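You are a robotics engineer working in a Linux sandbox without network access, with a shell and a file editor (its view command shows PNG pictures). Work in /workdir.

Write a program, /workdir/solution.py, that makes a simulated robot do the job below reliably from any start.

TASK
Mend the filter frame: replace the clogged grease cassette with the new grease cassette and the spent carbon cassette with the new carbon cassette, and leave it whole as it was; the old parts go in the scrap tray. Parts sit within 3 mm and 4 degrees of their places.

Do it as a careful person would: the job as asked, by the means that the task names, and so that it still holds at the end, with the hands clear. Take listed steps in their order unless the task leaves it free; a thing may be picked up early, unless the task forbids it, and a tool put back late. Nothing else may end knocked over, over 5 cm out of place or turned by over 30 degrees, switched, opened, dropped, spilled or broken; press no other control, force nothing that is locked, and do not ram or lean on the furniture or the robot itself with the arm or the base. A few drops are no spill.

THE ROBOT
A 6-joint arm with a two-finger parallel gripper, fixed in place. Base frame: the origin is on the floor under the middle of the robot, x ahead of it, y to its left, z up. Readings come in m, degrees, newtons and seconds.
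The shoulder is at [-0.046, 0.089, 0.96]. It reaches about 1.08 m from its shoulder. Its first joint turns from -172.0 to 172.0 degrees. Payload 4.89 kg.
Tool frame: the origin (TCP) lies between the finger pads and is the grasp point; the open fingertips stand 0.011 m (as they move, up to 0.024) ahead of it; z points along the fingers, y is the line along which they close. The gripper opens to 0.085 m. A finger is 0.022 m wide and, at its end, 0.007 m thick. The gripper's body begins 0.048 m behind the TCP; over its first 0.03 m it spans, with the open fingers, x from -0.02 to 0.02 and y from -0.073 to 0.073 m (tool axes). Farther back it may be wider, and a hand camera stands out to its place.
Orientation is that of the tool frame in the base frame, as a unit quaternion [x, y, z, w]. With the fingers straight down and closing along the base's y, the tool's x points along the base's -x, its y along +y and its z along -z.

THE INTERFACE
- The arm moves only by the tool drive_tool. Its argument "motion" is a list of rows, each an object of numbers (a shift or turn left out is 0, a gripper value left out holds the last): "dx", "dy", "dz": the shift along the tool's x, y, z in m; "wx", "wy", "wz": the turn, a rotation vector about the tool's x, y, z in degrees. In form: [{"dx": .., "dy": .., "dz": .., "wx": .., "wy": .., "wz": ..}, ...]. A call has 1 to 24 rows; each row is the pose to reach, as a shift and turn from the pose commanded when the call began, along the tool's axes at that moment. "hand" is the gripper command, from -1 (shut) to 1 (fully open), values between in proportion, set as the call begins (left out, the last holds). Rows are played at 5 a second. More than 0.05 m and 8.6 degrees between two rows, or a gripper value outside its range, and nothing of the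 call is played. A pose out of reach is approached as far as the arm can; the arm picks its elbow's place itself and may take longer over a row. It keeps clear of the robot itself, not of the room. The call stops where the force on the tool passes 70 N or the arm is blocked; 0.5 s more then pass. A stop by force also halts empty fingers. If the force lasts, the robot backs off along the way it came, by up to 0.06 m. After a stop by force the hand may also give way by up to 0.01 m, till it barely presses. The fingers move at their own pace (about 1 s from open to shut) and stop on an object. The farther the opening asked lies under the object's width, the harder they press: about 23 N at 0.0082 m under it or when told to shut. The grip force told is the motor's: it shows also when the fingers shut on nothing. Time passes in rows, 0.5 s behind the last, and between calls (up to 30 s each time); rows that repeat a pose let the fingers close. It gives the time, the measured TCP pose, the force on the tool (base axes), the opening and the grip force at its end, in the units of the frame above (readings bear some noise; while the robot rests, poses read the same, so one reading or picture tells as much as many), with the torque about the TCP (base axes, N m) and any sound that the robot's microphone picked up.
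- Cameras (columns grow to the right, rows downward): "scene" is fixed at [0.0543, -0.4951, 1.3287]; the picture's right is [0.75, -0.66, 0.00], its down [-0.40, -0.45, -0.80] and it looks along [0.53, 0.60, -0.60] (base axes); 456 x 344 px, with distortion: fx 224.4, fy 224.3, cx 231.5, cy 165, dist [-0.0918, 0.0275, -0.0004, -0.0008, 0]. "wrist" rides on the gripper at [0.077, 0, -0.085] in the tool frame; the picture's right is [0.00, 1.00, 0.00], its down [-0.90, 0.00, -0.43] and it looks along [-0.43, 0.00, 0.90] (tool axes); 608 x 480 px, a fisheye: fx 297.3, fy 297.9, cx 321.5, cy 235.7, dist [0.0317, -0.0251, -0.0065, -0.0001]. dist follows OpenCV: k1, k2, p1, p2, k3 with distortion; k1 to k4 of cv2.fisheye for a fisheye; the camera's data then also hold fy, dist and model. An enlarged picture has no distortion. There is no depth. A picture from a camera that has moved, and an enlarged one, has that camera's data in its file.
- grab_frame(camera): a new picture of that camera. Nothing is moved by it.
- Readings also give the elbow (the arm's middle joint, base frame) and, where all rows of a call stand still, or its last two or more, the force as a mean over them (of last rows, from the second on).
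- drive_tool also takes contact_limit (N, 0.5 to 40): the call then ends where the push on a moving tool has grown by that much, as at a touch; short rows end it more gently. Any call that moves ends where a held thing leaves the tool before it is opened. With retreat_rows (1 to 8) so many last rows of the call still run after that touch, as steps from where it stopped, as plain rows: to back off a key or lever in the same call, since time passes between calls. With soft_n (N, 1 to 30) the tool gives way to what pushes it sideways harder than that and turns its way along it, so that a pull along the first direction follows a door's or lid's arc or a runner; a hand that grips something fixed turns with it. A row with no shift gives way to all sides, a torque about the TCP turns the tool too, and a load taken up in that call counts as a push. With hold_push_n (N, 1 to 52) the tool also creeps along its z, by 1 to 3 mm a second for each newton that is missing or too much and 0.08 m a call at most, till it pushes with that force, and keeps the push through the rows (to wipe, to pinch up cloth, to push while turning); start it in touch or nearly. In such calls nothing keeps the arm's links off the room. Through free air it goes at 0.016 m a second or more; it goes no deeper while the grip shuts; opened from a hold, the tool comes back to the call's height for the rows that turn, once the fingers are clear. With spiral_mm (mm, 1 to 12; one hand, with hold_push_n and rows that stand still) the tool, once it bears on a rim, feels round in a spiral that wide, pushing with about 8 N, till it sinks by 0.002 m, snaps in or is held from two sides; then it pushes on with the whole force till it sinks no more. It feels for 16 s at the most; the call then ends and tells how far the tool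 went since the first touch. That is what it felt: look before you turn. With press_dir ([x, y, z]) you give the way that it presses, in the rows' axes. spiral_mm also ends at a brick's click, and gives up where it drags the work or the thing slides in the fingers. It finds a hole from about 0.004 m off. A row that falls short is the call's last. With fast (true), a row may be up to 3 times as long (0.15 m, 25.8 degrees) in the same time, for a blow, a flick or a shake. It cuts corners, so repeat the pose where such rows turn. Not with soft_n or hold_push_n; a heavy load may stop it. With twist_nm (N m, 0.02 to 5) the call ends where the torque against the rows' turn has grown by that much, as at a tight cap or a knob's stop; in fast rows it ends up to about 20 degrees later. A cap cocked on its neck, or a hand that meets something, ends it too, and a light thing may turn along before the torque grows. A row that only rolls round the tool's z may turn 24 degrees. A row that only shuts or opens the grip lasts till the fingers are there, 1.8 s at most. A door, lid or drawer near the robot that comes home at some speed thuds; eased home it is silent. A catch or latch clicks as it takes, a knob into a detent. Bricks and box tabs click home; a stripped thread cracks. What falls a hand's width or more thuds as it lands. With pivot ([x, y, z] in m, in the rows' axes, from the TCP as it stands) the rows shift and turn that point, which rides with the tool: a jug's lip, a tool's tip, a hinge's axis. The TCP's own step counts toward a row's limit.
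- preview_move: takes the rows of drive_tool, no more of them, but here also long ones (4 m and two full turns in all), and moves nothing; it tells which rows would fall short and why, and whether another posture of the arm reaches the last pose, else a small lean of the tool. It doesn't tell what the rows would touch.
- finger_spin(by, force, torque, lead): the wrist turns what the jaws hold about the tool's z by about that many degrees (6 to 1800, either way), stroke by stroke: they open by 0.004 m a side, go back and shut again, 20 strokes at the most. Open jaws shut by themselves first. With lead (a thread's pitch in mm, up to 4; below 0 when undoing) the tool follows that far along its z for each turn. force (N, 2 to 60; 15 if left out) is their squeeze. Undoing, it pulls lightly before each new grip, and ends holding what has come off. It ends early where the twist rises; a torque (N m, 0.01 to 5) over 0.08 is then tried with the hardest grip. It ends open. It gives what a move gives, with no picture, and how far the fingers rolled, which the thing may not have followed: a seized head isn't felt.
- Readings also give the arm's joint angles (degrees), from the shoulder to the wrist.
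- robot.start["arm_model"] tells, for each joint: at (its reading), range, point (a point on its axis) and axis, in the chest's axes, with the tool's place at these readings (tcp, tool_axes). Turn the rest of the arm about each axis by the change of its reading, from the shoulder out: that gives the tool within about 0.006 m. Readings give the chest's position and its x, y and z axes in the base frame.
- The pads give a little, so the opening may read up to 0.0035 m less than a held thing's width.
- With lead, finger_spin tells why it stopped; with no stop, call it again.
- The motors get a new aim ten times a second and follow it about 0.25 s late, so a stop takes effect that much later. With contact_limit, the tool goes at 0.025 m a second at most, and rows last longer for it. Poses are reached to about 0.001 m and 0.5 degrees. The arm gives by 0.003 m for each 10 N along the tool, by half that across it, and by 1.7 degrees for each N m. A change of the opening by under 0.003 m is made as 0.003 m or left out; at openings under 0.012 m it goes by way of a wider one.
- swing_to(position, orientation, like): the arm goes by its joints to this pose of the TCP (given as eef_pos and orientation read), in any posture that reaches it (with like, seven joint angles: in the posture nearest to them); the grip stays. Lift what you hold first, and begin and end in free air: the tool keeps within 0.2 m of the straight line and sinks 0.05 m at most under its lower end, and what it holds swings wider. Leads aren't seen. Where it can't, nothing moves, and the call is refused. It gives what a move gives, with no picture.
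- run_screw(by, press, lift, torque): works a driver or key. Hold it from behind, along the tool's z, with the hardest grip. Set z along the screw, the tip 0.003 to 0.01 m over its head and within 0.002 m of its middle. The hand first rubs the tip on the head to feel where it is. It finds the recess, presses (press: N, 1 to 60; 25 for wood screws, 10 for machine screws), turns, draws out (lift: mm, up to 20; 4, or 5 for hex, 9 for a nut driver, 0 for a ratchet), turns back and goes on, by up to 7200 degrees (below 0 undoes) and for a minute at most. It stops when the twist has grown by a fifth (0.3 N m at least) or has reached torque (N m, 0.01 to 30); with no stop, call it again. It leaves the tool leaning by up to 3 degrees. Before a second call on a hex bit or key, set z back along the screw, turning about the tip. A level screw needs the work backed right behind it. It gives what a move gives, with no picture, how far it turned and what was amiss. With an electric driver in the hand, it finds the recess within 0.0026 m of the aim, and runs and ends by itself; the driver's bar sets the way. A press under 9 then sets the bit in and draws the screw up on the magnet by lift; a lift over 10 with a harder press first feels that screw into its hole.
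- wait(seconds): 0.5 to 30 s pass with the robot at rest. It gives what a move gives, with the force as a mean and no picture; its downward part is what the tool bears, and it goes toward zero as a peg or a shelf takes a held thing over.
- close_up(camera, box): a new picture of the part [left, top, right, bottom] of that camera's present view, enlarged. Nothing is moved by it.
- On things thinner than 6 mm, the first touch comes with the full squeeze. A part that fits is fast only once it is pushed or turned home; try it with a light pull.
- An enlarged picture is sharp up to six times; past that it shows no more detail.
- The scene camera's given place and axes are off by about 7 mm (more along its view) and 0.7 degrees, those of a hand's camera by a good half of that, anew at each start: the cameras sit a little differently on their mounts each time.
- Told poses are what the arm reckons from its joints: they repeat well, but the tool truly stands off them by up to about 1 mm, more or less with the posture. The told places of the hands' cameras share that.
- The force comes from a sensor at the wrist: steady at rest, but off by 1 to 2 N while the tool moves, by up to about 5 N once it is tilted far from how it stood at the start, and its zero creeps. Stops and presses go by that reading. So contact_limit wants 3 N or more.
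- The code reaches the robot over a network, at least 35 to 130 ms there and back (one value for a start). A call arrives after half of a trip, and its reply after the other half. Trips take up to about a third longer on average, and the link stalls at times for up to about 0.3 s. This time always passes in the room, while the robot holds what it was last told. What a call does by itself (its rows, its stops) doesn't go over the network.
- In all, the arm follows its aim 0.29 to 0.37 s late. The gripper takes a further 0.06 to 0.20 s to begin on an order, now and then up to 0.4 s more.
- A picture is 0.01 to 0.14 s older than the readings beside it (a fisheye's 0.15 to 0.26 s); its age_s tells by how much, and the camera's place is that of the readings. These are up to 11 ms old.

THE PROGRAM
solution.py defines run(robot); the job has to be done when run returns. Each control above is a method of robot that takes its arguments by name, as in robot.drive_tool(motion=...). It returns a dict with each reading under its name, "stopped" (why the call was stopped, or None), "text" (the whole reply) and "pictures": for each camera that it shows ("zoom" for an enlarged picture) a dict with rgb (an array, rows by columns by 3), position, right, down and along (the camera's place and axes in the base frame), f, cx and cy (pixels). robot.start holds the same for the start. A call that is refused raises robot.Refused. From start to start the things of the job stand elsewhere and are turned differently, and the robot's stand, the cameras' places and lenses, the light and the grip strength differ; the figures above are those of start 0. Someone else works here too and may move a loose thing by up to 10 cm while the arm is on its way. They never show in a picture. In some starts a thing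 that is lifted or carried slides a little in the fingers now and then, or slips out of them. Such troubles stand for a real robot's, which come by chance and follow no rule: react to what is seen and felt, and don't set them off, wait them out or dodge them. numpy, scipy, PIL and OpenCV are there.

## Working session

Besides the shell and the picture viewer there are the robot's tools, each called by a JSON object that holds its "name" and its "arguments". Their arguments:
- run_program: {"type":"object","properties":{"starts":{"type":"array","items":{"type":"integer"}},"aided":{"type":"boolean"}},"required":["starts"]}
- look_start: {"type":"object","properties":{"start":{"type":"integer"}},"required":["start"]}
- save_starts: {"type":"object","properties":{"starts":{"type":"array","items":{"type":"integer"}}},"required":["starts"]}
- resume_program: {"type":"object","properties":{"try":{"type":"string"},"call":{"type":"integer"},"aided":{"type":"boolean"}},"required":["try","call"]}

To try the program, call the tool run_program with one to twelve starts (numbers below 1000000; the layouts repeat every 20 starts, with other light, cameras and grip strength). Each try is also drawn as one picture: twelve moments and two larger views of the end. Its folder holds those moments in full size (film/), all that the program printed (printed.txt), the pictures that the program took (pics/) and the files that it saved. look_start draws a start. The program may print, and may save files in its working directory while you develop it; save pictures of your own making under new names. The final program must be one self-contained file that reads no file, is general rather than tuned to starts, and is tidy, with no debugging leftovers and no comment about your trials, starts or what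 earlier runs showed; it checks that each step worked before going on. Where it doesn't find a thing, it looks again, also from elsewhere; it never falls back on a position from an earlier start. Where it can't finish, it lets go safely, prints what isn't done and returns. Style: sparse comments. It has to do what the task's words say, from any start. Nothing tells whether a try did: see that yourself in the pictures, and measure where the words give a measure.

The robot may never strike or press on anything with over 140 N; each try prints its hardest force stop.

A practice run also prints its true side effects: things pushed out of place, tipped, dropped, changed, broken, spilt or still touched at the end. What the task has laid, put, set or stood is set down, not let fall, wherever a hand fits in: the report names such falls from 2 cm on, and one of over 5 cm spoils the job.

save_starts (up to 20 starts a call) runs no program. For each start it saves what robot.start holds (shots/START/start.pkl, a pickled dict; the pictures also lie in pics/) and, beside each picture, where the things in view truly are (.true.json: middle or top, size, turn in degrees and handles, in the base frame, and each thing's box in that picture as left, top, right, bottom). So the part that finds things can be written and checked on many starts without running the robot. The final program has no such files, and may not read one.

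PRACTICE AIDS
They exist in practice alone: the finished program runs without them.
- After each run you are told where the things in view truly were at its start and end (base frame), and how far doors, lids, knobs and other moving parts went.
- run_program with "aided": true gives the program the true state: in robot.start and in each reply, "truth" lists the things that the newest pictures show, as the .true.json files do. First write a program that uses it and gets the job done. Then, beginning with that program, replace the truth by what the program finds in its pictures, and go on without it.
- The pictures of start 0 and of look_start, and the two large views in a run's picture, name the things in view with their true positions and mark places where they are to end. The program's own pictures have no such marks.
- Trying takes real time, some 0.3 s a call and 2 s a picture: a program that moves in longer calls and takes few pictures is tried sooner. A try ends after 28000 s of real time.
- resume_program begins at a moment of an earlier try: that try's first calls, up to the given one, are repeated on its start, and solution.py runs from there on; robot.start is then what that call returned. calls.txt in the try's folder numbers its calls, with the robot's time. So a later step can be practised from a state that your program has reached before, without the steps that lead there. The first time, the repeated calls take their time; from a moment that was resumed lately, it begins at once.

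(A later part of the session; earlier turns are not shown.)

```bash
cd /workdir/runs/028_start48; awk '/STEP 11/,/STEP 12/' log.txt | cut -c1-230
```

```text
STEP 11 call 325
> lay_in left grid
  #328 drive 7 {'hand': -0.2} t 556.0 [0.7886, 0.4298, 0.8977] F [0.1, 0.1, 0.1] T [-0.03, 0.0, 0.01] w 0.0343 0.0  
  #329 picture v062 [788.6 429.8 897.7 y-171.28 p-0.11 r179.99]
  fit white q 0.82 d [ 0.4 -0.4  0.1  0.  -0.1  0. ] [788.0 363.2 752.3 y8.60 p-0.05 r0.06]
  track filter frame True [788.0 363.2 752.3 y8.60 p-0.05 r0.06] TRUE [0.803, 0.367] y9.0 tilt 0 z0.752 0.1s
  > fetch left grid
    #332 drive 22 {'hand': -0.2} t 561.5 [0.8066, -0.2269, 0.8546] F [0.0, 0.7, 0.5] T [-0.1, 0.01, -0.01] w 0.0343 0.1  
    #333 picture v063 [806.6 -226.9 854.6 y179.66 p-0.11 r-179.66]
    fit blue q 0.48 d [ 0.5  0.3 -1.  -0.1 -0.2 -0.2] [807.7 -226.7 739.7 y-0.54 p-0.31 r-0.14]
    track left grid True [807.7 -226.7 739.7 y-0.54 p-0.31 r-0.14] TRUE [0.826, -0.226] y-1.0 tilt 0 z0.74 0.1s
    #336 drive 4  t 563.4 [0.8076, -0.2264, 0.8139] F [0.3, 0.9, 0.5] T [-0.13, 0.05, 0.0] w 0.0343 0.1  
    #337 drive 10 {'contact_limit': 6} t 566.3 [0.8077, -0.2267, 0.7689] F [0.3, 0.4, 0.6] T [-0.06, 0.03, -0.01] w 0.0343 0.1  
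    #338 drive 1 {'hand': -1.0} t 567.8 [0.8077, -0.2267, 0.7688] F [0.2, 0.7, 0.7] T [-0.12, 0.01, -0.01] w 0.0101 23.0  
    #339 drive 7  t 569.9 [0.808, -0.2267, 0.7848] F [-0.1, 0.7, -0.5] T [-0.11, 0.0, -0.01] w 0.0101 23.0  
    #340 drive 5  t 571.6 [0.8076, -0.2263, 0.8036] F [0.1, 0.5, -0.5] T [-0.08, 0.01, 0.0] w 0.0101 22.7  
  #341 drive 8  t 573.9 [0.7888, -0.1366, 0.8321] F [0.0, 0.9, -0.2] T [-0.15, 0.0, -0.02] w 0.0101 22.9  
  > insert left grid
    #342 drive 20  t 578.7 [0.7888, 0.429, 0.8465] F [0.1, 0.2, -0.1] T [-0.05, 0.03, -0.01] w 0.0101 23.3  
    #343 picture v064 [788.8 429.0 846.5 y-171.14 p-1.44 r177.82]
    fit blue q 0.48 d [ 1.8 -0.1  0.2 -0.   0.3  0. ] [789.6 430.1 817.6 y8.82 p1.77 r1.90]
    track_held left grid True [789.6 430.1 817.6 y8.82 p1.77 r1.90] TRUE [0.807, 0.433] y9.0 tilt 3 z0.813 0.1s
    fit white q 0.84 d [-0.1  0.6  0.  -0.  -0.  -0. ] [787.8 363.8 752.3 y8.59 p-0.08 r0.05]
    track filter frame True [787.8 363.8 752.3 y8.59 p-0.08 r0.05] TRUE [0.803, 0.367] y9.0 tilt 0 z0.752 0.1s
    #344 drive 9 {'contact_limit': 5} t 581.5 [0.7868, 0.43, 0.8104] F [0.3, 0.4, 2.4] T [-0.21, -0.23, -0.02] w 0.0101 22.5  
    #345 drive 22 {'contact_limit': 8} t 586.7 [0.7876, 0.4293, 0.8024] F [0.3, -1.1, 8.5] T [-0.16, 0.07, -0.06] w 0.0101 22.5  
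    #346 drive 6 {'contact_limit': 8} t 588.2 [0.7874, 0.4295, 0.8024] F [0.0, 0.1, 1.9] T [-0.11, -0.07, -0.03] w 0.0101 22.2  stopped in row 4: the force on the tool changed by as much as was asked; the commanded pose now lies o
    GAP left grid False [0.8 0.0 4.1 y0.08 p0.15 r-0.00]
  #347 drive 8  t 590.5 [0.7864, 0.4299, 0.8269] F [0.1, 0.6, -0.5] T [-0.09, 0.02, 0.0] w 0.0101 22.8  
  > insert left grid
    #348 drive 6  t 592.4 [0.7866, 0.4293, 0.8461] F [0.1, 0.2, -0.3] T [-0.03, 0.01, 0.0] w 0.0101 23.0  
    #349 picture v065 [786.6 429.3 846.1 y-171.15 p-0.99 r177.97]
    fit blue q 0.46 d [-1.2 -0.3 -0.7 -0.3 -4.5 -0.3] [786.4 429.8 816.5 y8.43 p-3.16 r1.50]
    track_held left grid True [786.4 429.8 816.5 y8.43 p-3.16 r1.50] TRUE [0.804, 0.433] y9.0 tilt 4 z0.812 0.1s
    fit white q 0.84 d [-0.  -0.1 -0.2 -0.1 -0.   0.1] [787.8 363.7 752.2 y8.65 p-0.09 r-0.02]
    track filter frame True [787.8 363.7 752.2 y8.65 p-0.09 r-0.02] TRUE [0.803, 0.367] y9.0 tilt 0 z0.752 0.1s
    #350 drive 9 {'contact_limit': 5} t 595.3 [0.7897, 0.4299, 0.8107] F [-0.5, 0.0, 2.8] T [-0.08, -0.25, 0.0] w 0.0101 23.2  
    #351 drive 21 {'contact_limit': 8} t 600.2 [0.7905, 0.4296, 0.803] F [-1.3, -1.3, 8.3] T [-0.14, -0.05, -0.07] w 0.0101 22.8  
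    #352 drive 6 {'contact_limit': 8} t 601.6 [0.7897, 0.43, 0.8028] F [0.3, 0.0, 1.4] T [-0.13, -0.11, -0.03] w 0.0101 22.9  stopped in row 4: the force on the tool changed by as much as was asked; the commanded pose now lies on 
    GAP left grid False [-0.2 0.0 4.1 y-0.11 p-0.09 r0.01]
  #353 drive 8  t 603.9 [0.7896, 0.4301, 0.8279] F [-0.2, 0.2, -0.7] T [-0.06, -0.04, 0.0] w 0.0101 22.6  
  > insert left grid
    #354 drive 6  t 605.9 [0.79, 0.4305, 0.8473] F [0.1, -0.1, -1.1] T [0.0, 0.02, 0.0] w 0.0101 22.9  
    #355 picture v066 [790.0 430.5 847.3 y-170.92 p-5.92 r177.69]
    fit blue q 0.53 d [ 0.4 -0.4 -0.9 -0.2 -4.2  0.1] [787.7 430.5 816.9 y8.66 p-2.49 r1.53]
    track_held left grid True [787.7 430.5 816.9 y8.66 p-2.49 r1.53] TRUE [0.806, 0.434] y9.0 tilt 4 z0.813 0.1s
    fit white q 0.84 d [-0.1 -0.1 -0.2 -0.  -0.  -0. ] [787.7 363.5 752.0 y8.63 p-0.09 r-0.06]
    track filter frame True [787.7 363.5 752.0 y8.63 p-0.09 r-0.06] TRUE [0.803, 0.367] y9.0 tilt 0 z0.752 0.1s
    #356 drive 9 {'contact_limit': 5} t 608.7 [0.7923, 0.431, 0.8108] F [-0.9, 0.1, 1.2] T [-0.04, -0.19, 0.02] w 0.0101 22.9  
    #357 drive 21 {'contact_limit': 8} t 613.0 [0.7928, 0.4297, 0.8037] F [0.3, 0.5, 1.0] T [-0.14, 0.07, -0.01] w 0.0101 22.8  stopped in row 18: the force on the tool changed by as much as was asked; the commanded pose now lies 
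    GAP left grid False [1.0 -0.8 4.5 y-0.14 p0.03 r0.03]
  #358 drive 8  t 615.3 [0.7934, 0.4302, 0.8285] F [0.1, 0.1, -0.6] T [-0.03, -0.01, -0.01] w 0.0101 22.3  
  > insert left grid
    #359 drive 6  t 617.2 [0.7924, 0.431, 0.8471] F [0.1, -0.3, -0.6] T [0.02, 0.01, 0.0] w 0.0101 22.8  
    #360 picture v067 [792.4 431.0 847.1 y-171.05 p-10.08 r177.83]
    fit blue q 0.53 d [ 2.3  0.2 -0.3  0.1 -4.7 -0. ] [790.2 431.1 816.6 y8.39 p-3.06 r1.51]
    track_held left grid True [790.2 431.1 816.6 y8.39 p-3.06 r1.51] TRUE [0.806, 0.434] y9.0 tilt 4 z0.812 0.1s
    fit white q 0.84 d [ 0.2  0.2  0.  -0.   0.   0. ] [787.9 363.8 752.0 y8.64 p-0.08 r-0.08]
    track filter frame True [787.9 363.8 752.0 y8.64 p-0.08 r-0.08] TRUE [0.803, 0.367] y9.0 tilt 0 z0.752 0.1s
    #361 drive 9 {'contact_limit': 5} t 620.1 [0.7931, 0.4308, 0.8112] F [0.1, -0.2, 1.7] T [-0.1, -0.29, 0.02] w 0.0101 22.9  
    #362 drive 21 {'contact_limit': 8} t 624.1 [0.7929, 0.4305, 0.8043] F [-0.5, 0.0, 1.7] T [-0.11, -0.17, 0.0] w 0.0101 22.7  stopped in row 17: the force on the tool changed by as much as was asked; the commanded pose now lies 
    GAP left grid False [0.5 -0.1 5.1 y-0.24 p0.47 r0.22]
  #363 drive 5  t 625.9 [0.7924, 0.4303, 0.825] F [0.0, 0.1, -1.1] T [-0.04, 0.02, 0.0] w 0.0101 22.6  
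  INJECT drop of left grid [788.4 429.5 794.7 y8.38 p0.48 r0.38]
  #364 drive 3 {'hand': -0.45} t 627.6 [0.7927, 0.4305, 0.8293] F [-0.1, 0.0, -1.0] T [-0.03, 0.02, 0.0] w 0.023 0.0  
  !! Setback slipped out of the fingers
> let_go
  #365 drive 1 {'hand': -0.2} t 628.7 [0.7927, 0.4305, 0.8293] F [-0.1, -0.3, -1.0] T [0.01, 0.0, 0.0] w 0.0343 0.0  
  #366 drive 9  t 630.6 [0.7919, 0.4297, 0.9016] F [-0.4, -0.2, -0.6] T [0.02, -0.06, 0.0] w 0.0339 0.1  
> hunt
  #367 drive 10 {'hand': 1.0} t 634.1 [0.6447, 0.3516, 0.9526] F [0.4, 1.0, 0.3] T [-0.16, 0.04, -0.01] w 0.085 0.0  
  #368 picture v068 [644.7 351.6 952.6 y-179.77 p0.11 r179.89]
  #369 drive 8 {'hand': 1.0} t 636.5 [0.6441, 0.4521, 0.953] F [0.2, 0.0, 0.1] T [-0.01, 0.02, 0.0] w 0.085 0.0  
  #370 picture v069 [644.1 452.1 953.0 y-179.77 p0.11 r-180.00]
  > search left grid
    cand q 0.61/0.61 [785.6 429.7 773.0 y8.26 p-0.74 r-0.15]
    cand q 0.70/0.70 [787.8 430.2 774.2 y8.50 p-4.46 r0.23]
    cand q 0.70/0.70 [787.8 430.1 774.2 y8.51 p-4.51 r0.38]
    GAP left grid False [-2.8 0.5 4.1 y-0.39 p-0.66 r-0.07]
  search left grid True [785.6 429.7 773.0 y8.26 p-0.74 r-0.15] TRUE [0.804, 0.433] y9.0 tilt 5 z0.769 1.3s
> lay_in left grid
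  #373 drive 10 {'hand': -0.2} t 641.6 [0.7885, 0.4293, 0.898] F [-0.2, 0.7, 0.3] T [-0.13, -0.05, 0.01] w 0.0339 0.1  
  #374 picture v070 [788.5 429.3 898.0 y-171.28 p0.13 r179.78]
  fit white q 0.79 d [-0.  -0.2  0.   0.   0.  -0. ] [787.9 363.5 752.0 y8.61 p-0.05 r-0.07]
  track filter frame True [787.9 363.5 752.0 y8.61 p-0.05 r-0.07] TRUE [0.803, 0.367] y9.0 tilt 0 z0.752 0.1s
  > fetch left grid
    #377 drive 6 {'hand': -0.2} t 643.9 [0.7839, 0.4295, 0.8877] F [0.4, 0.8, 1.2] T [-0.11, 0.03, -0.02] w 0.0339 0.2  
    #378 picture v071 [783.9 429.5 887.7 y-171.74 p0.81 r179.94]
    fit blue q 0.53 d [ 2.1  0.1  1.2  0.2 -0.3  0.2] [787.7 430.1 774.2 y8.44 p-1.04 r0.04]
    track left grid True [787.7 430.1 774.2 y8.44 p-1.04 r0.04] TRUE [0.804, 0.433] y9.0 tilt 5 z0.769 0.1s
    #381 drive 3  t 645.6 [0.7859, 0.4295, 0.8488] F [0.2, 0.6, 0.6] T [-0.11, 0.02, -0.01] w 0.0339 0.0  
    #382 drive 10 {'contact_limit': 6} t 648.5 [0.7873, 0.4296, 0.8036] F [0.2, 0.7, 0.7] T [-0.08, 0.03, 0.01] w 0.0339 0.2  
    #383 drive 1 {'hand': -1.0} t 649.8 [0.7873, 0.4296, 0.8037] F [0.3, 0.9, 0.8] T [-0.12, 0.05, 0.02] w 0.0101 22.8  
    #384 drive 7  t 652.0 [0.7872, 0.4294, 0.8197] F [0.1, 0.7, -0.6] T [-0.12, 0.02, -0.01] w 0.0101 22.9  
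    #385 drive 5  t 653.7 [0.7873, 0.4295, 0.8389] F [0.5, 0.8, -0.4] T [-0.14, 0.07, -0.01] w 0.0101 22.7  
  #386 drive 1  t 654.6 [0.7875, 0.4296, 0.8446] F [0.2, 0.5, -0.4] T [-0.09, 0.02, 0.0] w 0.0101 23.3  
  INJECT drop of left grid [787.9 430.1 815.1 y8.44 p-1.04 r0.04]
  #387 drive 3 {'hand': -0.45} t 656.1 [0.7875, 0.4296, 0.845] F [0.1, 0.5, -0.1] T [-0.09, 0.0, 0.01] w 0.023 0.0  
  !! Setback slipped out of the fingers
> let_go
  #388 drive 1 {'hand': -0.2} t 657.2 [0.7875, 0.4296, 0.845] F [0.4, 0.7, 0.0] T [-0.1, 0.03, 0.01] w 0.0343 0.1  
  #389 drive 8  t 659.6 [0.7873, 0.4295, 0.9323] F [0.8, 0.6, 0.2] T [-0.09, 0.09, -0.01] w 0.0343 0.0  
> hunt
  #390 drive 10 {'hand': 1.0} t 663.1 [0.6443, 0.3523, 0.9517] F [0.2, 0.7, 0.4] T [-0.1, 0.01, 0.0] w 0.085 0.1  
  #391 picture v072 [644.3 352.3 951.7 y179.89 p0.00 r-180.00]
  #392 drive 8 {'hand': 1.0} t 665.5 [0.644, 0.4528, 0.9524] F [0.5, -0.2, 0.3] T [0.02, 0.06, -0.01] w 0.085 0.1  
  #393 picture v073 [644.0 452.8 952.4 y179.89 p0.00 r-179.89]
  > search left grid
    cand q 0.61/0.61 [787.8 429.4 773.7 y8.11 p-0.72 r-0.03]
    cand q 0.71/0.71 [787.7 429.3 773.7 y8.68 p-4.68 r0.13]
    cand q 0.71/0.71 [787.4 429.3 773.8 y8.69 p-4.76 r0.23]
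    GAP left grid False [-1.1 0.1 4.9 y0.07 p-4.71 r0.30]
  search left grid True [787.4 429.3 773.8 y8.69 p-4.76 r0.23] TRUE [0.804, 0.432] y9.0 tilt 5 z0.769 1.3s
> lay_in left grid
  #396 drive 10 {'hand': -0.2} t 670.6 [0.7886, 0.4289, 0.8982] F [-0.2, 0.6, 0.8] T [-0.09, -0.05, -0.01] w 0.0339 0.1  
  #397 picture v074 [788.6 428.9 898.2 y-171.40 p-0.11 r179.99]
  fit white q 0.83 d [-0.1  0.1  0.1  0.   0.  -0. ] [787.8 363.6 752.1 y8.59 p-0.00 r-0.07]
  track filter frame True [787.8 363.6 752.1 y8.59 p-0.00 r-0.07] TRUE [0.803, 0.367] y9.0 tilt 0 z0.752 0.1s
  > fetch left grid
    #400 drive 6 {'hand': -0.2} t 672.9 [0.7783, 0.4279, 0.8881] F [0.6, 1.3, 1.1] T [-0.18, 0.09, -0.01] w 0.0339 0.1  
    #401 picture v075 [778.3 427.9 888.1 y-171.39 p4.84 r179.90]
    fit blue q 0.61 d [ 0.4 -0.4 -0.6 -0.  -0.   0. ] [787.9 429.0 773.3 y8.72 p-4.77 r0.22]
    track left grid True [787.9 429.0 773.3 y8.72 p-4.77 r0.22] TRUE [0.804, 0.432] y9.0 tilt 5 z0.769 0.1s
    #404 drive 4  t 674.8 [0.7818, 0.4272, 0.847] F [0.4, 0.9, 0.9] T [-0.13, 0.07, 0.01] w 0.0339 0.0  
    #405 drive 10 {'contact_limit': 6} t 677.7 [0.7856, 0.4282, 0.8022] F [0.8, 0.9, 0.9] T [-0.14, 0.08, 0.0] w 0.0339 0.0  
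    #406 drive 1 {'hand': -1.0} t 679.0 [0.7856, 0.4282, 0.8023] F [0.6, 0.7, 1.1] T [-0.12, 0.07, -0.01] w 0.0101 22.9  
    #407 drive 7  t 681.1 [0.7853, 0.4281, 0.8181] F [0.5, 0.9, -0.1] T [-0.14, 0.08, -0.02] w 0.0101 23.1  
    #408 drive 5  t 682.8 [0.7856, 0.4284, 0.8374] F [0.5, 1.0, -0.3] T [-0.14, 0.08, -0.04] w 0.0101 22.9  
  #409 drive 6  t 684.8 [0.7883, 0.4278, 0.8494] F [-0.1, 0.6, 0.0] T [-0.1, -0.03, 0.0] w 0.0101 23.7  
  > insert left grid
    #410 drive 6  t 686.7 [0.7886, 0.4292, 0.8469] F [0.0, 0.5, -0.2] T [-0.08, 0.01, 0.01] w 0.0101 22.9  
    #411 picture v076 [788.6 429.2 846.9 y-171.37 p-1.82 r178.25]
    fit blue q 0.48 d [ 0.5 -0.7  0.1 -0.6 -0.4  0. ] [788.1 429.6 817.9 y8.75 p1.43 r1.20]
    track_held left grid True [788.1 429.6 817.9 y8.75 p1.43 r1.20] TRUE [0.805, 0.432] y9.0 tilt 2 z0.814 0.1s
    fit white q 0.84 d [ 0.3  0.3  0.1 -0.  -0.1  0. ] [788.1 364.0 752.2 y8.63 p-0.08 r-0.09]
    track filter frame True [788.1 364.0 752.2 y8.63 p-0.08 r-0.09] TRUE [0.803, 0.367] y9.0 tilt 0 z0.752 0.1s
    #412 drive 9 {'contact_limit': 5} t 689.5 [0.7886, 0.4299, 0.811] F [-0.6, 0.7, 2.3] T [-0.17, -0.21, 0.0] w 0.0101 23.2  
    #413 drive 21 {'contact_limit': 8} t 694.5 [0.7892, 0.4295, 0.8026] F [1.1, -0.6, 9.0] T [-0.21, 0.13, 0.01] w 0.0101 22.6  
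    #414 drive 6 {'contact_limit': 8} t 695.8 [0.789, 0.4295, 0.8027] F [0.4, 0.4, 1.7] T [-0.11, -0.07, 0.01] w 0.0101 22.7  stopped in row 4: the force on the tool changed by as much as was asked; the commanded pose now lies on 
    GAP left grid False [0.7 -0.5 4.6 y-0.12 p-0.11 r0.01]
  #415 drive 8  t 698.2 [0.7888, 0.4306, 0.8268] F [0.1, 0.4, -0.7] T [-0.07, 0.01, 0.0] w 0.0101 22.8  
  > insert left grid
    #416 drive 6  t 700.1 [0.7879, 0.4299, 0.8467] F [-0.4, 0.5, -1.1] T [-0.08, -0.06, -0.01] w 0.0101 22.1  
    #417 picture v077 [787.9 429.9 846.7 y-171.47 p-2.14 r177.89]
    fit blue q 0.50 d [-1.6 -0.2 -0.8 -0.2 -4.2  0. ] [785.6 430.1 817.0 y8.55 p-2.45 r1.34]
    track_held left grid True [785.6 430.1 817.0 y8.55 p-2.45 r1.34] TRUE [0.804, 0.433] y8.0 tilt 4 z0.813 0.1s
    fit white q 0.85 d [-0.3 -0.2 -0.1 -0.   0.  -0. ] [787.8 363.7 752.1 y8.62 p-0.08 r-0.11]
    track filter frame True [787.8 363.7 752.1 y8.62 p-0.08 r-0.11] TRUE [0.803, 0.367] y9.0 tilt 0 z0.752 0.1s
    #418 drive 9 {'contact_limit': 5} t 702.9 [0.7911, 0.431, 0.8106] F [-0.1, 0.0, 0.7] T [-0.03, -0.11, 0.02] w 0.0101 22.6  
    #419 drive 21 {'contact_limit': 8} t 707.0 [0.7933, 0.4299, 0.8035] F [0.4, 0.8, 1.2] T [-0.18, -0.13, 0.04] w 0.0101 22.8  stopped in row 17: the force on the tool changed by as much as was asked; the commanded pose now lies 
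    GAP left grid False [1.2 -0.6 4.9 y0.15 p0.38 r0.05]
  #420 drive 8  t 709.3 [0.7931, 0.4301, 0.8284] F [-0.1, -0.2, -0.6] T [0.0, -0.01, -0.02] w 0.0101 22.9  
  > insert left grid
    #421 drive 6  t 711.2 [0.7917, 0.4304, 0.8469] F [0.5, -0.3, -0.6] T [0.01, 0.06, 0.0] w 0.0101 22.6  
    #422 picture v078 [791.7 430.4 846.9 y-171.25 p-6.26 r177.56]
    fit blue q 0.52 d [ 1.2 -0.2 -0.9 -0.1 -4.7 -0.2] [788.4 430.5 816.5 y8.42 p-3.02 r1.57]
    track_held left grid True [788.4 430.5 816.5 y8.42 p-3.02 r1.57] TRUE [0.806, 0.433] y9.0 tilt 4 z0.812 0.1s
    fit white q 0.84 d [ 0.1  0.  -0.1 -0.  -0.  -0. ] [787.9 363.8 752.0 y8.62 p-0.11 r-0.13]
    track filter frame True [787.9 363.8 752.0 y8.62 p-0.11 r-0.13] TRUE [0.803, 0.367] y9.0 tilt 0 z0.752 0.1s
    #423 drive 9 {'contact_limit': 5} t 714.1 [0.7937, 0.431, 0.8116] F [-0.9, -0.7, 2.3] T [-0.03, -0.25, -0.03] w 0.0101 22.7  
    #424 drive 21 {'contact_limit': 8} t 717.0 [0.7943, 0.4308, 0.8061] F [0.3, -0.6, 0.8] T [0.0, -0.03, -0.01] w 0.0101 22.8  stopped in row 12: the force on the tool changed by as much as was asked; the commanded pose now lies 
    GAP left grid False [0.4 0.7 7.1 y-0.19 p1.48 r1.56]
  #425 drive 8  t 719.3 [0.7937, 0.4312, 0.8311] F [-0.3, -0.3, -0.7] T [0.01, -0.05, 0.0] w 0.0101 22.9  
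  > insert left grid
    #426 drive 6  t 721.3 [0.7936, 0.4313, 0.8469] F [-0.1, 0.0, -0.8] T [-0.03, -0.03, 0.0] w 0.0101 22.6  
    #427 picture v079 [793.6 431.3 846.9 y-171.26 p-10.64 r177.68]
    fit blue q 0.54 d [ 2.5  0.2 -0.8  0.3 -5.2 -0. ] [790.4 431.6 815.9 y8.25 p-3.87 r1.77]
    track_held left grid True [790.4 431.6 815.9 y8.25 p-3.87 r1.77] TRUE [0.806, 0.434] y8.0 tilt 5 z0.81 0.1s
    fit white q 0.84 d [ 0.1  0.1  0.2 -0.  -0.   0.1] [787.9 363.9 752.2 y8.67 p-0.13 r-0.15]
    track filter frame True [787.9 363.9 752.2 y8.67 p-0.13 r-0.15] TRUE [0.803, 0.367] y9.0 tilt 0 z0.752 0.1s
    #428 drive 6  t 723.5 [0.7926, 0.4306, 0.8473] F [-0.6, 0.3, -0.8] T [-0.07, -0.08, 0.04] w 0.0101 23.1  
    #429 picture v080 [792.6 430.6 847.3 y-170.92 p-16.00 r178.02]
    fit blue q 0.43 d [-0.3  0.  -0.1  0.1 -0.  -0.1] [786.3 430.2 816.7 y8.57 p1.45 r1.54]
    track_held left grid True [786.3 430.2 816.7 y8.57 p1.45 r1.54] TRUE [0.803, 0.433] y9.0 tilt 2 z0.813 0.1s
    fit white q 0.85 d [-0.3 -0.2 -0.3  0.   0.  -0. ] [787.7 363.7 751.9 y8.63 p-0.11 r-0.15]
    track filter frame True [787.7 363.7 751.9 y8.63 p-0.11 r-0.15] TRUE [0.803, 0.367] y9.0 tilt 0 z0.752 0.1s
    #430 drive 9 {'contact_limit': 5} t 726.3 [0.7938, 0.4317, 0.8118] F [-0.9, -0.5, 1.8] T [-0.11, -0.2, -0.04] w 0.0101 22.5  
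    #431 drive 21 {'contact_limit': 8} t 731.0 [0.7939, 0.4291, 0.8044] F [0.0, -0.1, 1.0] T [-0.06, 0.09, -0.01] w 0.0101 22.8  stopped in row 21: the force on the tool changed by as much as was asked; the commanded pose now lies
    GAP left grid False [-0.2 -1.6 5.0 y-0.01 p0.40 r0.10]
  #432 drive 8  t 733.3 [0.7947, 0.4296, 0.8292] F [-0.5, -0.4, -1.3] T [0.01, -0.06, -0.01] w 0.0101 22.4  
  !! Setback won't go into its seat
> let_go
  #433 drive 16 {'contact_limit': 4} t 735.7 [0.7937, 0.4292, 0.8043] F [-0.6, -0.7, 0.7] T [0.05, -0.01, -0.02] w 0.0101 22.3  stopped in row 9: the force on the tool changed by as much as was asked; the commanded pose now lies o
  #434 drive 1 {'hand': -0.2} t 737.0 [0.7943, 0.4299, 0.8044] F [-0.2, -0.6, -0.2] T [0.04, -0.05, -0.01] w 0.0339 0.1  
  #435 drive 11  t 738.9 [0.7933, 0.4284, 0.8747] F [0.0, -0.3, -0.4] T [0.01, 0.01, 0.0] w 0.0339 0.1  
> hunt
  #436 drive 10 {'hand': 1.0} t 742.5 [0.6447, 0.3514, 0.9527] F [0.0, 0.9, 0.5] T [-0.14, -0.01, 0.0] w 0.0846 0.1  
  #437 picture v081 [644.7 351.4 952.7 y-179.89 p-0.00 r-179.77]
  #438 drive 8 {'hand': 1.0} t 744.9 [0.6445, 0.4512, 0.9524] F [0.2, 0.3, 0.7] T [-0.04, -0.01, 0.0] w 0.0846 0.0  
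  #439 picture v082 [644.5 451.2 952.4 y-179.89 p-0.00 r-179.77]
  > search left grid
    cand q 0.61/0.61 [786.8 427.8 773.0 y8.15 p-0.38 r-0.16]
    cand q 0.71/0.71 [789.0 428.1 773.1 y8.77 p-4.82 r0.04]
    cand q 0.71/0.71 [788.9 428.1 773.2 y8.78 p-4.87 r0.09]
    GAP left grid False [-1.7 -1.5 4.2 y-0.48 p-0.27 r-0.02]
  search left grid True [786.8 427.8 773.0 y8.15 p-0.38 r-0.16] TRUE [0.804, 0.431] y9.0 tilt 5 z0.769 1.3s
> lay_in left grid
  #442 drive 10 {'hand': -0.2} t 750.0 [0.7877, 0.4291, 0.898] F [-0.7, 0.1, 0.1] T [-0.02, -0.11, 0.0] w 0.0343 0.1  
  #443 picture v083 [787.7 429.1 898.0 y-171.17 p-0.24 r-179.90]
  fit white q 0.84 d [ 0.2  0.   0.3 -0.1  0.   0. ] [787.8 363.7 752.2 y8.64 p-0.08 r-0.21]
  track filter frame True [787.8 363.7 752.2 y8.64 p-0.08 r-0.21] TRUE [0.803, 0.367] y9.0 tilt 0 z0.752 0.1s
  > fetch left grid
    #446 drive 6 {'hand': -0.2} t 752.4 [0.786, 0.4281, 0.8874] F [0.1, 0.7, 1.0] T [-0.1, 0.01, 0.0] w 0.0343 0.1  
    #447 picture v084 [786.0 428.1 887.4 y-171.74 p0.56 r-179.73]
    fit blue q 0.44 d [ 1.5 -0.2  0.3  0.1 -0.4  0.5] [788.4 427.8 773.3 y8.62 p-0.79 r-0.11]
    track left grid True [788.4 427.8 773.3 y8.62 p-0.79 r-0.11] TRUE [0.804, 0.431] y9.0 tilt 5 z0.769 0.1s
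    #450 drive 4  t 754.2 [0.7875, 0.4279, 0.8477] F [0.2, 0.6, 0.7] T [-0.09, 0.02, 0.0] w 0.0343 0.1  
    #451 drive 10 {'contact_limit': 6} t 757.1 [0.7877, 0.4279, 0.8028] F [0.2, 0.7, 0.8] T [-0.1, 0.02, 0.01] w 0.0343 0.1  
    #452 drive 1 {'hand': -1.0} t 758.7 [0.7877, 0.4279, 0.8028] F [0.4, 0.8, 0.8] T [-0.09, 0.06, 0.01] w 0.0101 22.6  
    #453 drive 7  t 760.8 [0.7874, 0.4278, 0.8186] F [0.2, 1.1, -0.4] T [-0.14, 0.03, -0.01] w 0.0101 22.6  
    #454 drive 5  t 762.5 [0.7877, 0.4278, 0.8376] F [0.2, 0.7, -0.4] T [-0.11, 0.01, -0.02] w 0.0101 22.9  
  #455 drive 6  t 764.4 [0.7886, 0.4273, 0.8453] F [-0.1, 0.4, -0.5] T [-0.07, -0.02, 0.0] w 0.0101 22.7  
  > insert left grid
    #456 drive 6  t 766.3 [0.7881, 0.43, 0.8475] F [-0.5, 0.1, -0.4] T [-0.02, -0.07, -0.01] w 0.0101 22.9  
    #457 picture v085 [788.1 430.0 847.5 y-171.15 p-1.37 r178.40]
    fit blue q 0.47 d [-1.2 -0.2 -0.2 -0.2 -3.6  0.1] [786.3 430.1 817.8 y8.65 p-2.08 r1.22]
    track_held left grid True [786.3 430.1 817.8 y8.65 p-2.08 r1.22] TRUE [0.804, 0.433] y9.0 tilt 3 z0.814 0.1s
    fit white q 0.84 d [ 0.1  0.2 -0.2  0.   0.  -0. ] [787.9 364.0 752.0 y8.64 p-0.08 r-0.20]
    track filter frame True [787.9 364.0 752.0 y8.64 p-0.08 r-0.20] TRUE [0.803, 0.367] y9.0 tilt 0 z0.752 0.1s
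    #458 drive 9 {'contact_limit': 5} t 769.2 [0.7916, 0.4312, 0.8111] F [0.0, 0.0, 0.6] T [-0.04, -0.12, 0.02] w 0.0101 22.8  
    #459 drive 21 {'contact_limit': 8} t 774.1 [0.792, 0.4304, 0.8028] F [2.3, 0.8, 7.3] T [-0.12, 0.1, 0.01] w 0.0101 22.7  
    #460 drive 6 {'contact_limit': 8} t 775.5 [0.7918, 0.4303, 0.8028] F [-0.3, 0.5, 1.5] T [-0.17, 0.01, 0.03] w 0.0101 22.7  stopped in row 4: the force on the tool changed by as much as was asked; the commanded pose now lies on
    GAP left grid False [0.5 -0.5 4.4 y-0.15 p0.05 r-0.04]
  #461 drive 8  t 777.8 [0.7908, 0.4308, 0.8273] F [0.2, 0.6, -0.5] T [-0.1, 0.03, 0.01] w 0.0101 22.4  
  > insert left grid
    #462 drive 6  t 779.9 [0.7907, 0.4311, 0.8464] F [0.2, 0.0, -0.7] T [-0.01, 0.03, -0.01] w 0.0101 23.0  
    #463 picture v086 [790.7 431.1 846.4 y-171.32 p-4.93 r178.36]
    fit blue q 0.47 d [ 0.8  0.  -0.5 -0.1 -4.4 -0.1] [787.9 431.1 816.3 y8.32 p-2.89 r1.19]
    track_held left grid True [787.9 431.1 816.3 y8.32 p-2.89 r1.19] TRUE [0.806, 0.434] y9.0 tilt 4 z0.812 0.1s
    fit white q 0.84 d [ 0.1 -0.  -0.2 -0.  -0.  -0. ] [788.0 364.0 751.8 y8.62 p-0.09 r-0.20]
    track filter frame True [788.0 364.0 751.8 y8.62 p-0.09 r-0.20] TRUE [0.803, 0.367] y9.0 tilt 0 z0.752 0.1s
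    #464 drive 9 {'contact_limit': 5} t 782.7 [0.7925, 0.4313, 0.8109] F [-0.7, -0.2, 2.0] T [-0.05, -0.21, -0.02] w 0.0101 23.0  
    #465 drive 21 {'contact_limit': 8} t 785.6 [0.7928, 0.4314, 0.8061] F [0.2, 0.1, 0.8] T [-0.06, -0.07, 0.01] w 0.0101 23.0  stopped in row 11: the force on the tool changed by as much as was asked; the commanded pose now lies 
    GAP left grid False [-0.4 1.3 7.7 y0.23 p1.09 r1.48]
  #466 drive 8  t 787.9 [0.7925, 0.4314, 0.8306] F [-0.5, -0.4, -0.6] T [0.04, -0.08, -0.01] w 0.0101 22.3  
  > insert left grid
    #467 drive 6  t 789.8 [0.7933, 0.431, 0.8462] F [0.1, -0.4, -0.6] T [0.03, 0.01, 0.0] w 0.0101 22.6  
    #468 picture v087 [793.3 431.0 846.2 y-170.74 p-9.63 r178.06]
    fit blue q 0.56 d [ 2.  -0.1 -0.5 -0.1 -4.6 -0.1] [790.0 431.0 815.9 y8.63 p-2.77 r1.31]
    track_held left grid True [790.0 431.0 815.9 y8.63 p-2.77 r1.31] TRUE [0.806, 0.434] y9.0 tilt 4 z0.811 0.1s
    fit white q 0.84 d [-0.3 -0.1  0.3  0.  -0.   0. ] [787.7 363.8 752.1 y8.64 p-0.13 r-0.20]
    track filter frame True [787.7 363.8 752.1 y8.64 p-0.13 r-0.20] TRUE [0.803, 0.367] y9.0 tilt 0 z0.752 0.1s
    #469 drive 9 {'contact_limit': 5} t 792.6 [0.7935, 0.4313, 0.8115] F [-0.5, -0.8, 2.5] T [-0.02, -0.33, -0.02] w 0.0101 22.5  
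    #470 drive 21 {'contact_limit': 8} t 795.5 [0.7934, 0.4313, 0.8065] F [-0.2, -0.5, 1.0] T [-0.06, -0.11, 0.0] w 0.0101 22.7  stopped in row 11: the force on the tool changed by as much as was asked; the commanded pose now lies
    GAP left grid False [-0.0 1.2 7.6 y-0.02 p1.40 r1.45]
  #471 drive 8  t 797.9 [0.7934, 0.4314, 0.8311] F [-0.5, -0.2, -0.9] T [0.0, -0.06, -0.01] w 0.0101 23.0  
  > insert left grid
    #472 drive 6  t 799.8 [0.7924, 0.4308, 0.8466] F [-0.1, -0.4, -1.1] T [0.02, 0.02, -0.02] w 0.0101 22.9  
    #473 picture v088 [792.4 430.8 846.6 y-170.57 p-13.98 r177.57]
    fit blue q 0.53 d [ 5.  -0.2 -0.4 -0.1 -5.1 -0.1] [791.8 431.2 816.1 y8.46 p-3.50 r1.67]
    track_held left grid True [791.8 431.2 816.1 y8.46 p-3.50 r1.67] TRUE [0.804, 0.433] y9.0 tilt 4 z0.81 0.1s
    fit white q 0.84 d [ 0.1 -0.  -0.2 -0.   0.   0. ] [787.8 363.8 752.0 y8.65 p-0.09 r-0.21]
    track filter frame True [787.8 363.8 752.0 y8.65 p-0.09 r-0.21] TRUE [0.803, 0.367] y9.0 tilt 0 z0.752 0.1s
    #474 drive 6  t 802.0 [0.7899, 0.4296, 0.8473] F [-0.1, -0.3, -1.1] T [0.02, -0.01, 0.0] w 0.0101 22.2  
    #475 picture v089 [789.9 429.6 847.3 y-170.59 p-16.77 r177.56]
    fit blue q 0.62 d [ 5.   0.2  0.3  0.2 -0.9 -0. ] [792.8 430.6 817.2 y8.40 p-1.61 r1.85]
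    track_held left grid True [792.8 430.6 817.2 y8.40 p-1.61 r1.85] TRUE [0.8, 0.432] y9.0 tilt 2 z0.814 0.1s
    fit white q 0.85 d [-0.1  0.1 -0.   0.  -0.   0. ] [787.7 363.9 752.0 y8.66 p-0.10 r-0.21]
    track filter frame True [787.7 363.9 752.0 y8.66 p-0.10 r-0.21] TRUE [0.803, 0.367] y9.0 tilt 0 z0.752 0.1s
    #476 drive 9 {'contact_limit': 5} t 804.9 [0.7848, 0.4288, 0.8115] F [0.7, -0.8, 2.3] T [-0.01, -0.36, 0.01] w 0.0101 22.7  
    #477 drive 22 {'contact_limit': 8} t 805.8 [0.7846, 0.4288, 0.8113] F [0.7, -0.8, 2.1] T [-0.02, -0.35, 0.01] w 0.0101 22.3  
    #478 drive 12 {'contact_limit': 8} t 807.9 [0.7832, 0.4284, 0.8043] F [-0.4, -1.0, 2.2] T [-0.04, -0.11, -0.02] w 0.0101 23.2  stopped in row 8: the force on the tool changed by as much as was asked; the commanded pose now lie
    GAP left grid False [-3.4 -0.7 5.4 y0.25 p0.78 r0.79]
  #479 drive 8  t 810.4 [0.7826, 0.4278, 0.8285] F [-0.6, -1.0, -1.4] T [0.1, -0.05, -0.04] w 0.0101 23.0  
  !! Setback won't go into its seat
> let_go
  #480 drive 16 {'contact_limit': 4} t 812.7 [0.7827, 0.4285, 0.8045] F [-0.1, -1.2, -0.1] T [0.05, 0.03, -0.03] w 0.0101 22.8  stopped in row 8: the force on the tool changed by as much as was asked; the commanded pose now lies o
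  #481 drive 1 {'hand': -0.2} t 814.0 [0.7837, 0.429, 0.8047] F [-0.2, -0.9, -0.5] T [0.09, -0.02, -0.04] w 0.0343 0.2  
  #482 drive 11  t 815.3 [0.7821, 0.4278, 0.8327] F [-0.3, -0.7, -0.7] T [0.05, -0.02, -0.04] w 0.0343 0.2  
> hunt
  #483 drive 11 {'hand': 1.0} t 818.3 [0.6438, 0.3535, 0.9527] F [0.3, 0.9, 0.7] T [-0.14, 0.04, 0.0] w 0.085 0.0  
  #484 picture v090 [643.8 353.5 952.7 y-179.89 p-0.11 r180.00]
  #485 drive 8 {'hand': 1.0} t 820.7 [0.6439, 0.4536, 0.953] F [-0.1, 0.6, 0.6] T [-0.09, -0.04, 0.01] w 0.085 0.0  
  #486 picture v091 [643.9 453.6 953.0 y-179.89 p-0.11 r180.00]
  > search left grid
    cand q 0.76/0.76 [792.4 429.1 775.5 y9.16 p-1.13 r-0.14]
    cand q 0.76/0.76 [790.7 428.8 774.9 y9.56 p-3.84 r-0.01]
    cand q 0.76/0.76 [790.6 428.7 775.0 y9.59 p-3.90 r0.03]
    GAP left grid False [4.0 -1.3 6.7 y0.50 p-1.04 r0.07]
  search left grid True [792.4 429.1 775.5 y9.16 p-1.13 r-0.14] TRUE [0.793, 0.43] y10.0 tilt 5 z0.769 1.2s
> lay_in left grid
  #489 drive 10 {'hand': -0.2} t 825.7 [0.7881, 0.4298, 0.8981] F [-0.7, 0.4, 0.8] T [-0.07, -0.1, 0.0] w 0.0339 0.1  
  #490 picture v092 [788.1 429.8 898.1 y-171.17 p0.23 r-179.98]
  fit white q 0.84 d [ 0.1 -0.2  0.5 -0.   0.  -0. ] [787.9 363.7 752.4 y8.64 p-0.07 r-0.25]
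  track filter frame True [787.9 363.7 752.4 y8.64 p-0.07 r-0.25] TRUE [0.803, 0.367] y9.0 tilt 0 z0.752 0.1s
  > fetch left grid
    #493 drive 6 {'hand': -0.2} t 828.0 [0.7899, 0.4294, 0.8896] F [0.1, 0.4, 0.9] T [-0.08, 0.01, 0.0] w 0.0339 0.0  
    #494 picture v093 [789.9 429.4 889.6 y-170.59 p0.90 r-179.81]
    fit blue q 0.71 d [ 1.1 -0.2 -2.4 -0.  -0.2  0.2] [793.5 429.0 773.1 y9.39 p-1.36 r-0.19]
    track left grid True [793.5 429.0 773.1 y9.39 p-1.36 r-0.19] TRUE [0.793, 0.43] y10.0 tilt 5 z0.769 0.1s
    #497 drive 4  t 829.8 [0.7915, 0.4291, 0.8474] F [0.4, 0.8, 1.2] T [-0.11, 0.05, 0.0] w 0.0339 0.1  
    #498 drive 10 {'contact_limit': 6} t 832.7 [0.7924, 0.4289, 0.8024] F [0.1, 0.9, 0.7] T [-0.14, 0.0, 0.0] w 0.0339 0.0  
    #499 drive 1 {'hand': -1.0} t 834.2 [0.7927, 0.4289, 0.8031] F [0.4, 0.8, 3.4] T [-0.11, 0.07, -0.01] w 0.0101 22.9  
    #500 drive 7  t 836.4 [0.7928, 0.429, 0.8184] F [0.0, 1.0, -0.1] T [-0.15, -0.01, -0.01] w 0.0101 23.4  
    #501 drive 5  t 838.1 [0.7926, 0.4291, 0.8374] F [0.9, 0.7, -0.2] T [-0.12, 0.11, 0.0] w 0.0101 22.6  
  #502 drive 6  t 840.0 [0.7883, 0.4275, 0.8449] F [0.4, 1.1, 0.1] T [-0.16, 0.04, 0.0] w 0.0101 22.7  
  > insert left grid
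    #503 drive 6  t 841.9 [0.7879, 0.4295, 0.8476] F [-0.1, 0.3, 0.1] T [-0.03, -0.02, 0.0] w 0.0101 22.9  
    #504 picture v094 [787.9 429.5 847.6 y-171.49 p-1.48 r178.28]
    fit blue q 0.71 d [ 0.3 -0.4  1.3 -0.1 -3.3 -0.2] [787.6 429.8 819.0 y8.34 p-1.94 r1.29]
    track_held left grid True [787.6 429.8 819.0 y8.34 p-1.94 r1.29] TRUE [0.787, 0.43] y8.0 tilt 2 z0.815 0.1s
    fit white q 0.84 d [ 0.1  0.2 -0.4  0.  -0.  -0. ] [788.0 363.9 752.0 y8.61 p-0.08 r-0.24]
    track filter frame True [788.0 363.9 752.0 y8.61 p-0.08 r-0.24] TRUE [0.803, 0.367] y9.0 tilt 0 z0.752 0.1s
    #505 drive 9 {'contact_limit': 5} t 844.8 [0.7897, 0.4308, 0.8092] F [-0.4, 0.3, 0.0] T [-0.05, -0.08, 0.0] w 0.0101 22.4  
    #506 drive 21 {'contact_limit': 8} t 849.7 [0.7898, 0.431, 0.7979] F [0.3, -0.3, -0.3] T [-0.1, -0.03, -0.04] w 0.0101 23.3  
    #507 drive 6 {'contact_limit': 8} t 851.3 [0.7899, 0.431, 0.7975] F [0.1, 0.2, 0.8] T [-0.12, -0.05, -0.01] w 0.0101 22.5  stopped in row 5: the force on the tool changed by as much as was asked; the commanded pose now lies on
    GAP left grid True [0.3 0.6 0.1 y0.03 p-0.02 r-0.06]
  #508 picture v095 [789.9 431.0 797.5 y-171.28 p-3.32 r179.86]
  fit white q 0.84 d [ 0.   0.1 -0.  -0.  -0.  -0. ] [788.0 364.0 752.0 y8.60 p-0.12 r-0.25]
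  track filter frame True [788.0 364.0 752.0 y8.60 p-0.12 r-0.25] TRUE [0.803, 0.367] y9.0 tilt 0 z0.752 0.1s
  fit blue q 0.68 d [ 0.  -0.   0.4  0.2 -0.3  0.2] [788.8 430.4 769.2 y8.80 p-0.39 r-0.10]
  GAP left grid True [0.3 0.4 0.5 y0.20 p-0.27 r0.15]
  > release filter frame
    #509 drive 1 {'hand': -0.2} t 853.0 [0.7899, 0.431, 0.7975] F [0.1, 0.5, 0.4] T [-0.09, 0.01, 0.01] w 0.0339 0.1  
    #510 drive 11  t 856.0 [0.7901, 0.4314, 0.8826] F [-0.2, 0.8, 0.1] T [-0.14, -0.05, 0.0] w 0.0339 0.0  
  #511 picture v096 [790.1 431.4 882.6 y-171.28 p-3.32 r179.86]
  fit white q 0.84 d [-0.2 -0.3  0.3  0.2 -0.  -0. ] [787.9 363.6 752.3 y8.58 p-0.15 r-0.10]
  track filter frame True [787.9 363.6 752.3 y8.58 p-0.15 r-0.10] TRUE [0.803, 0.367] y9.0 tilt 0 z0.752 0.1s
  fit blue q 0.72 d [-0.   0.1 -0.4  0.1 -0.3  0.2] [788.6 430.1 768.9 y8.87 p-0.48 r0.00]
  GAP left grid True [0.2 0.6 -0.2 y0.29 p-0.33 r0.10]
STEP 12 call 511
```

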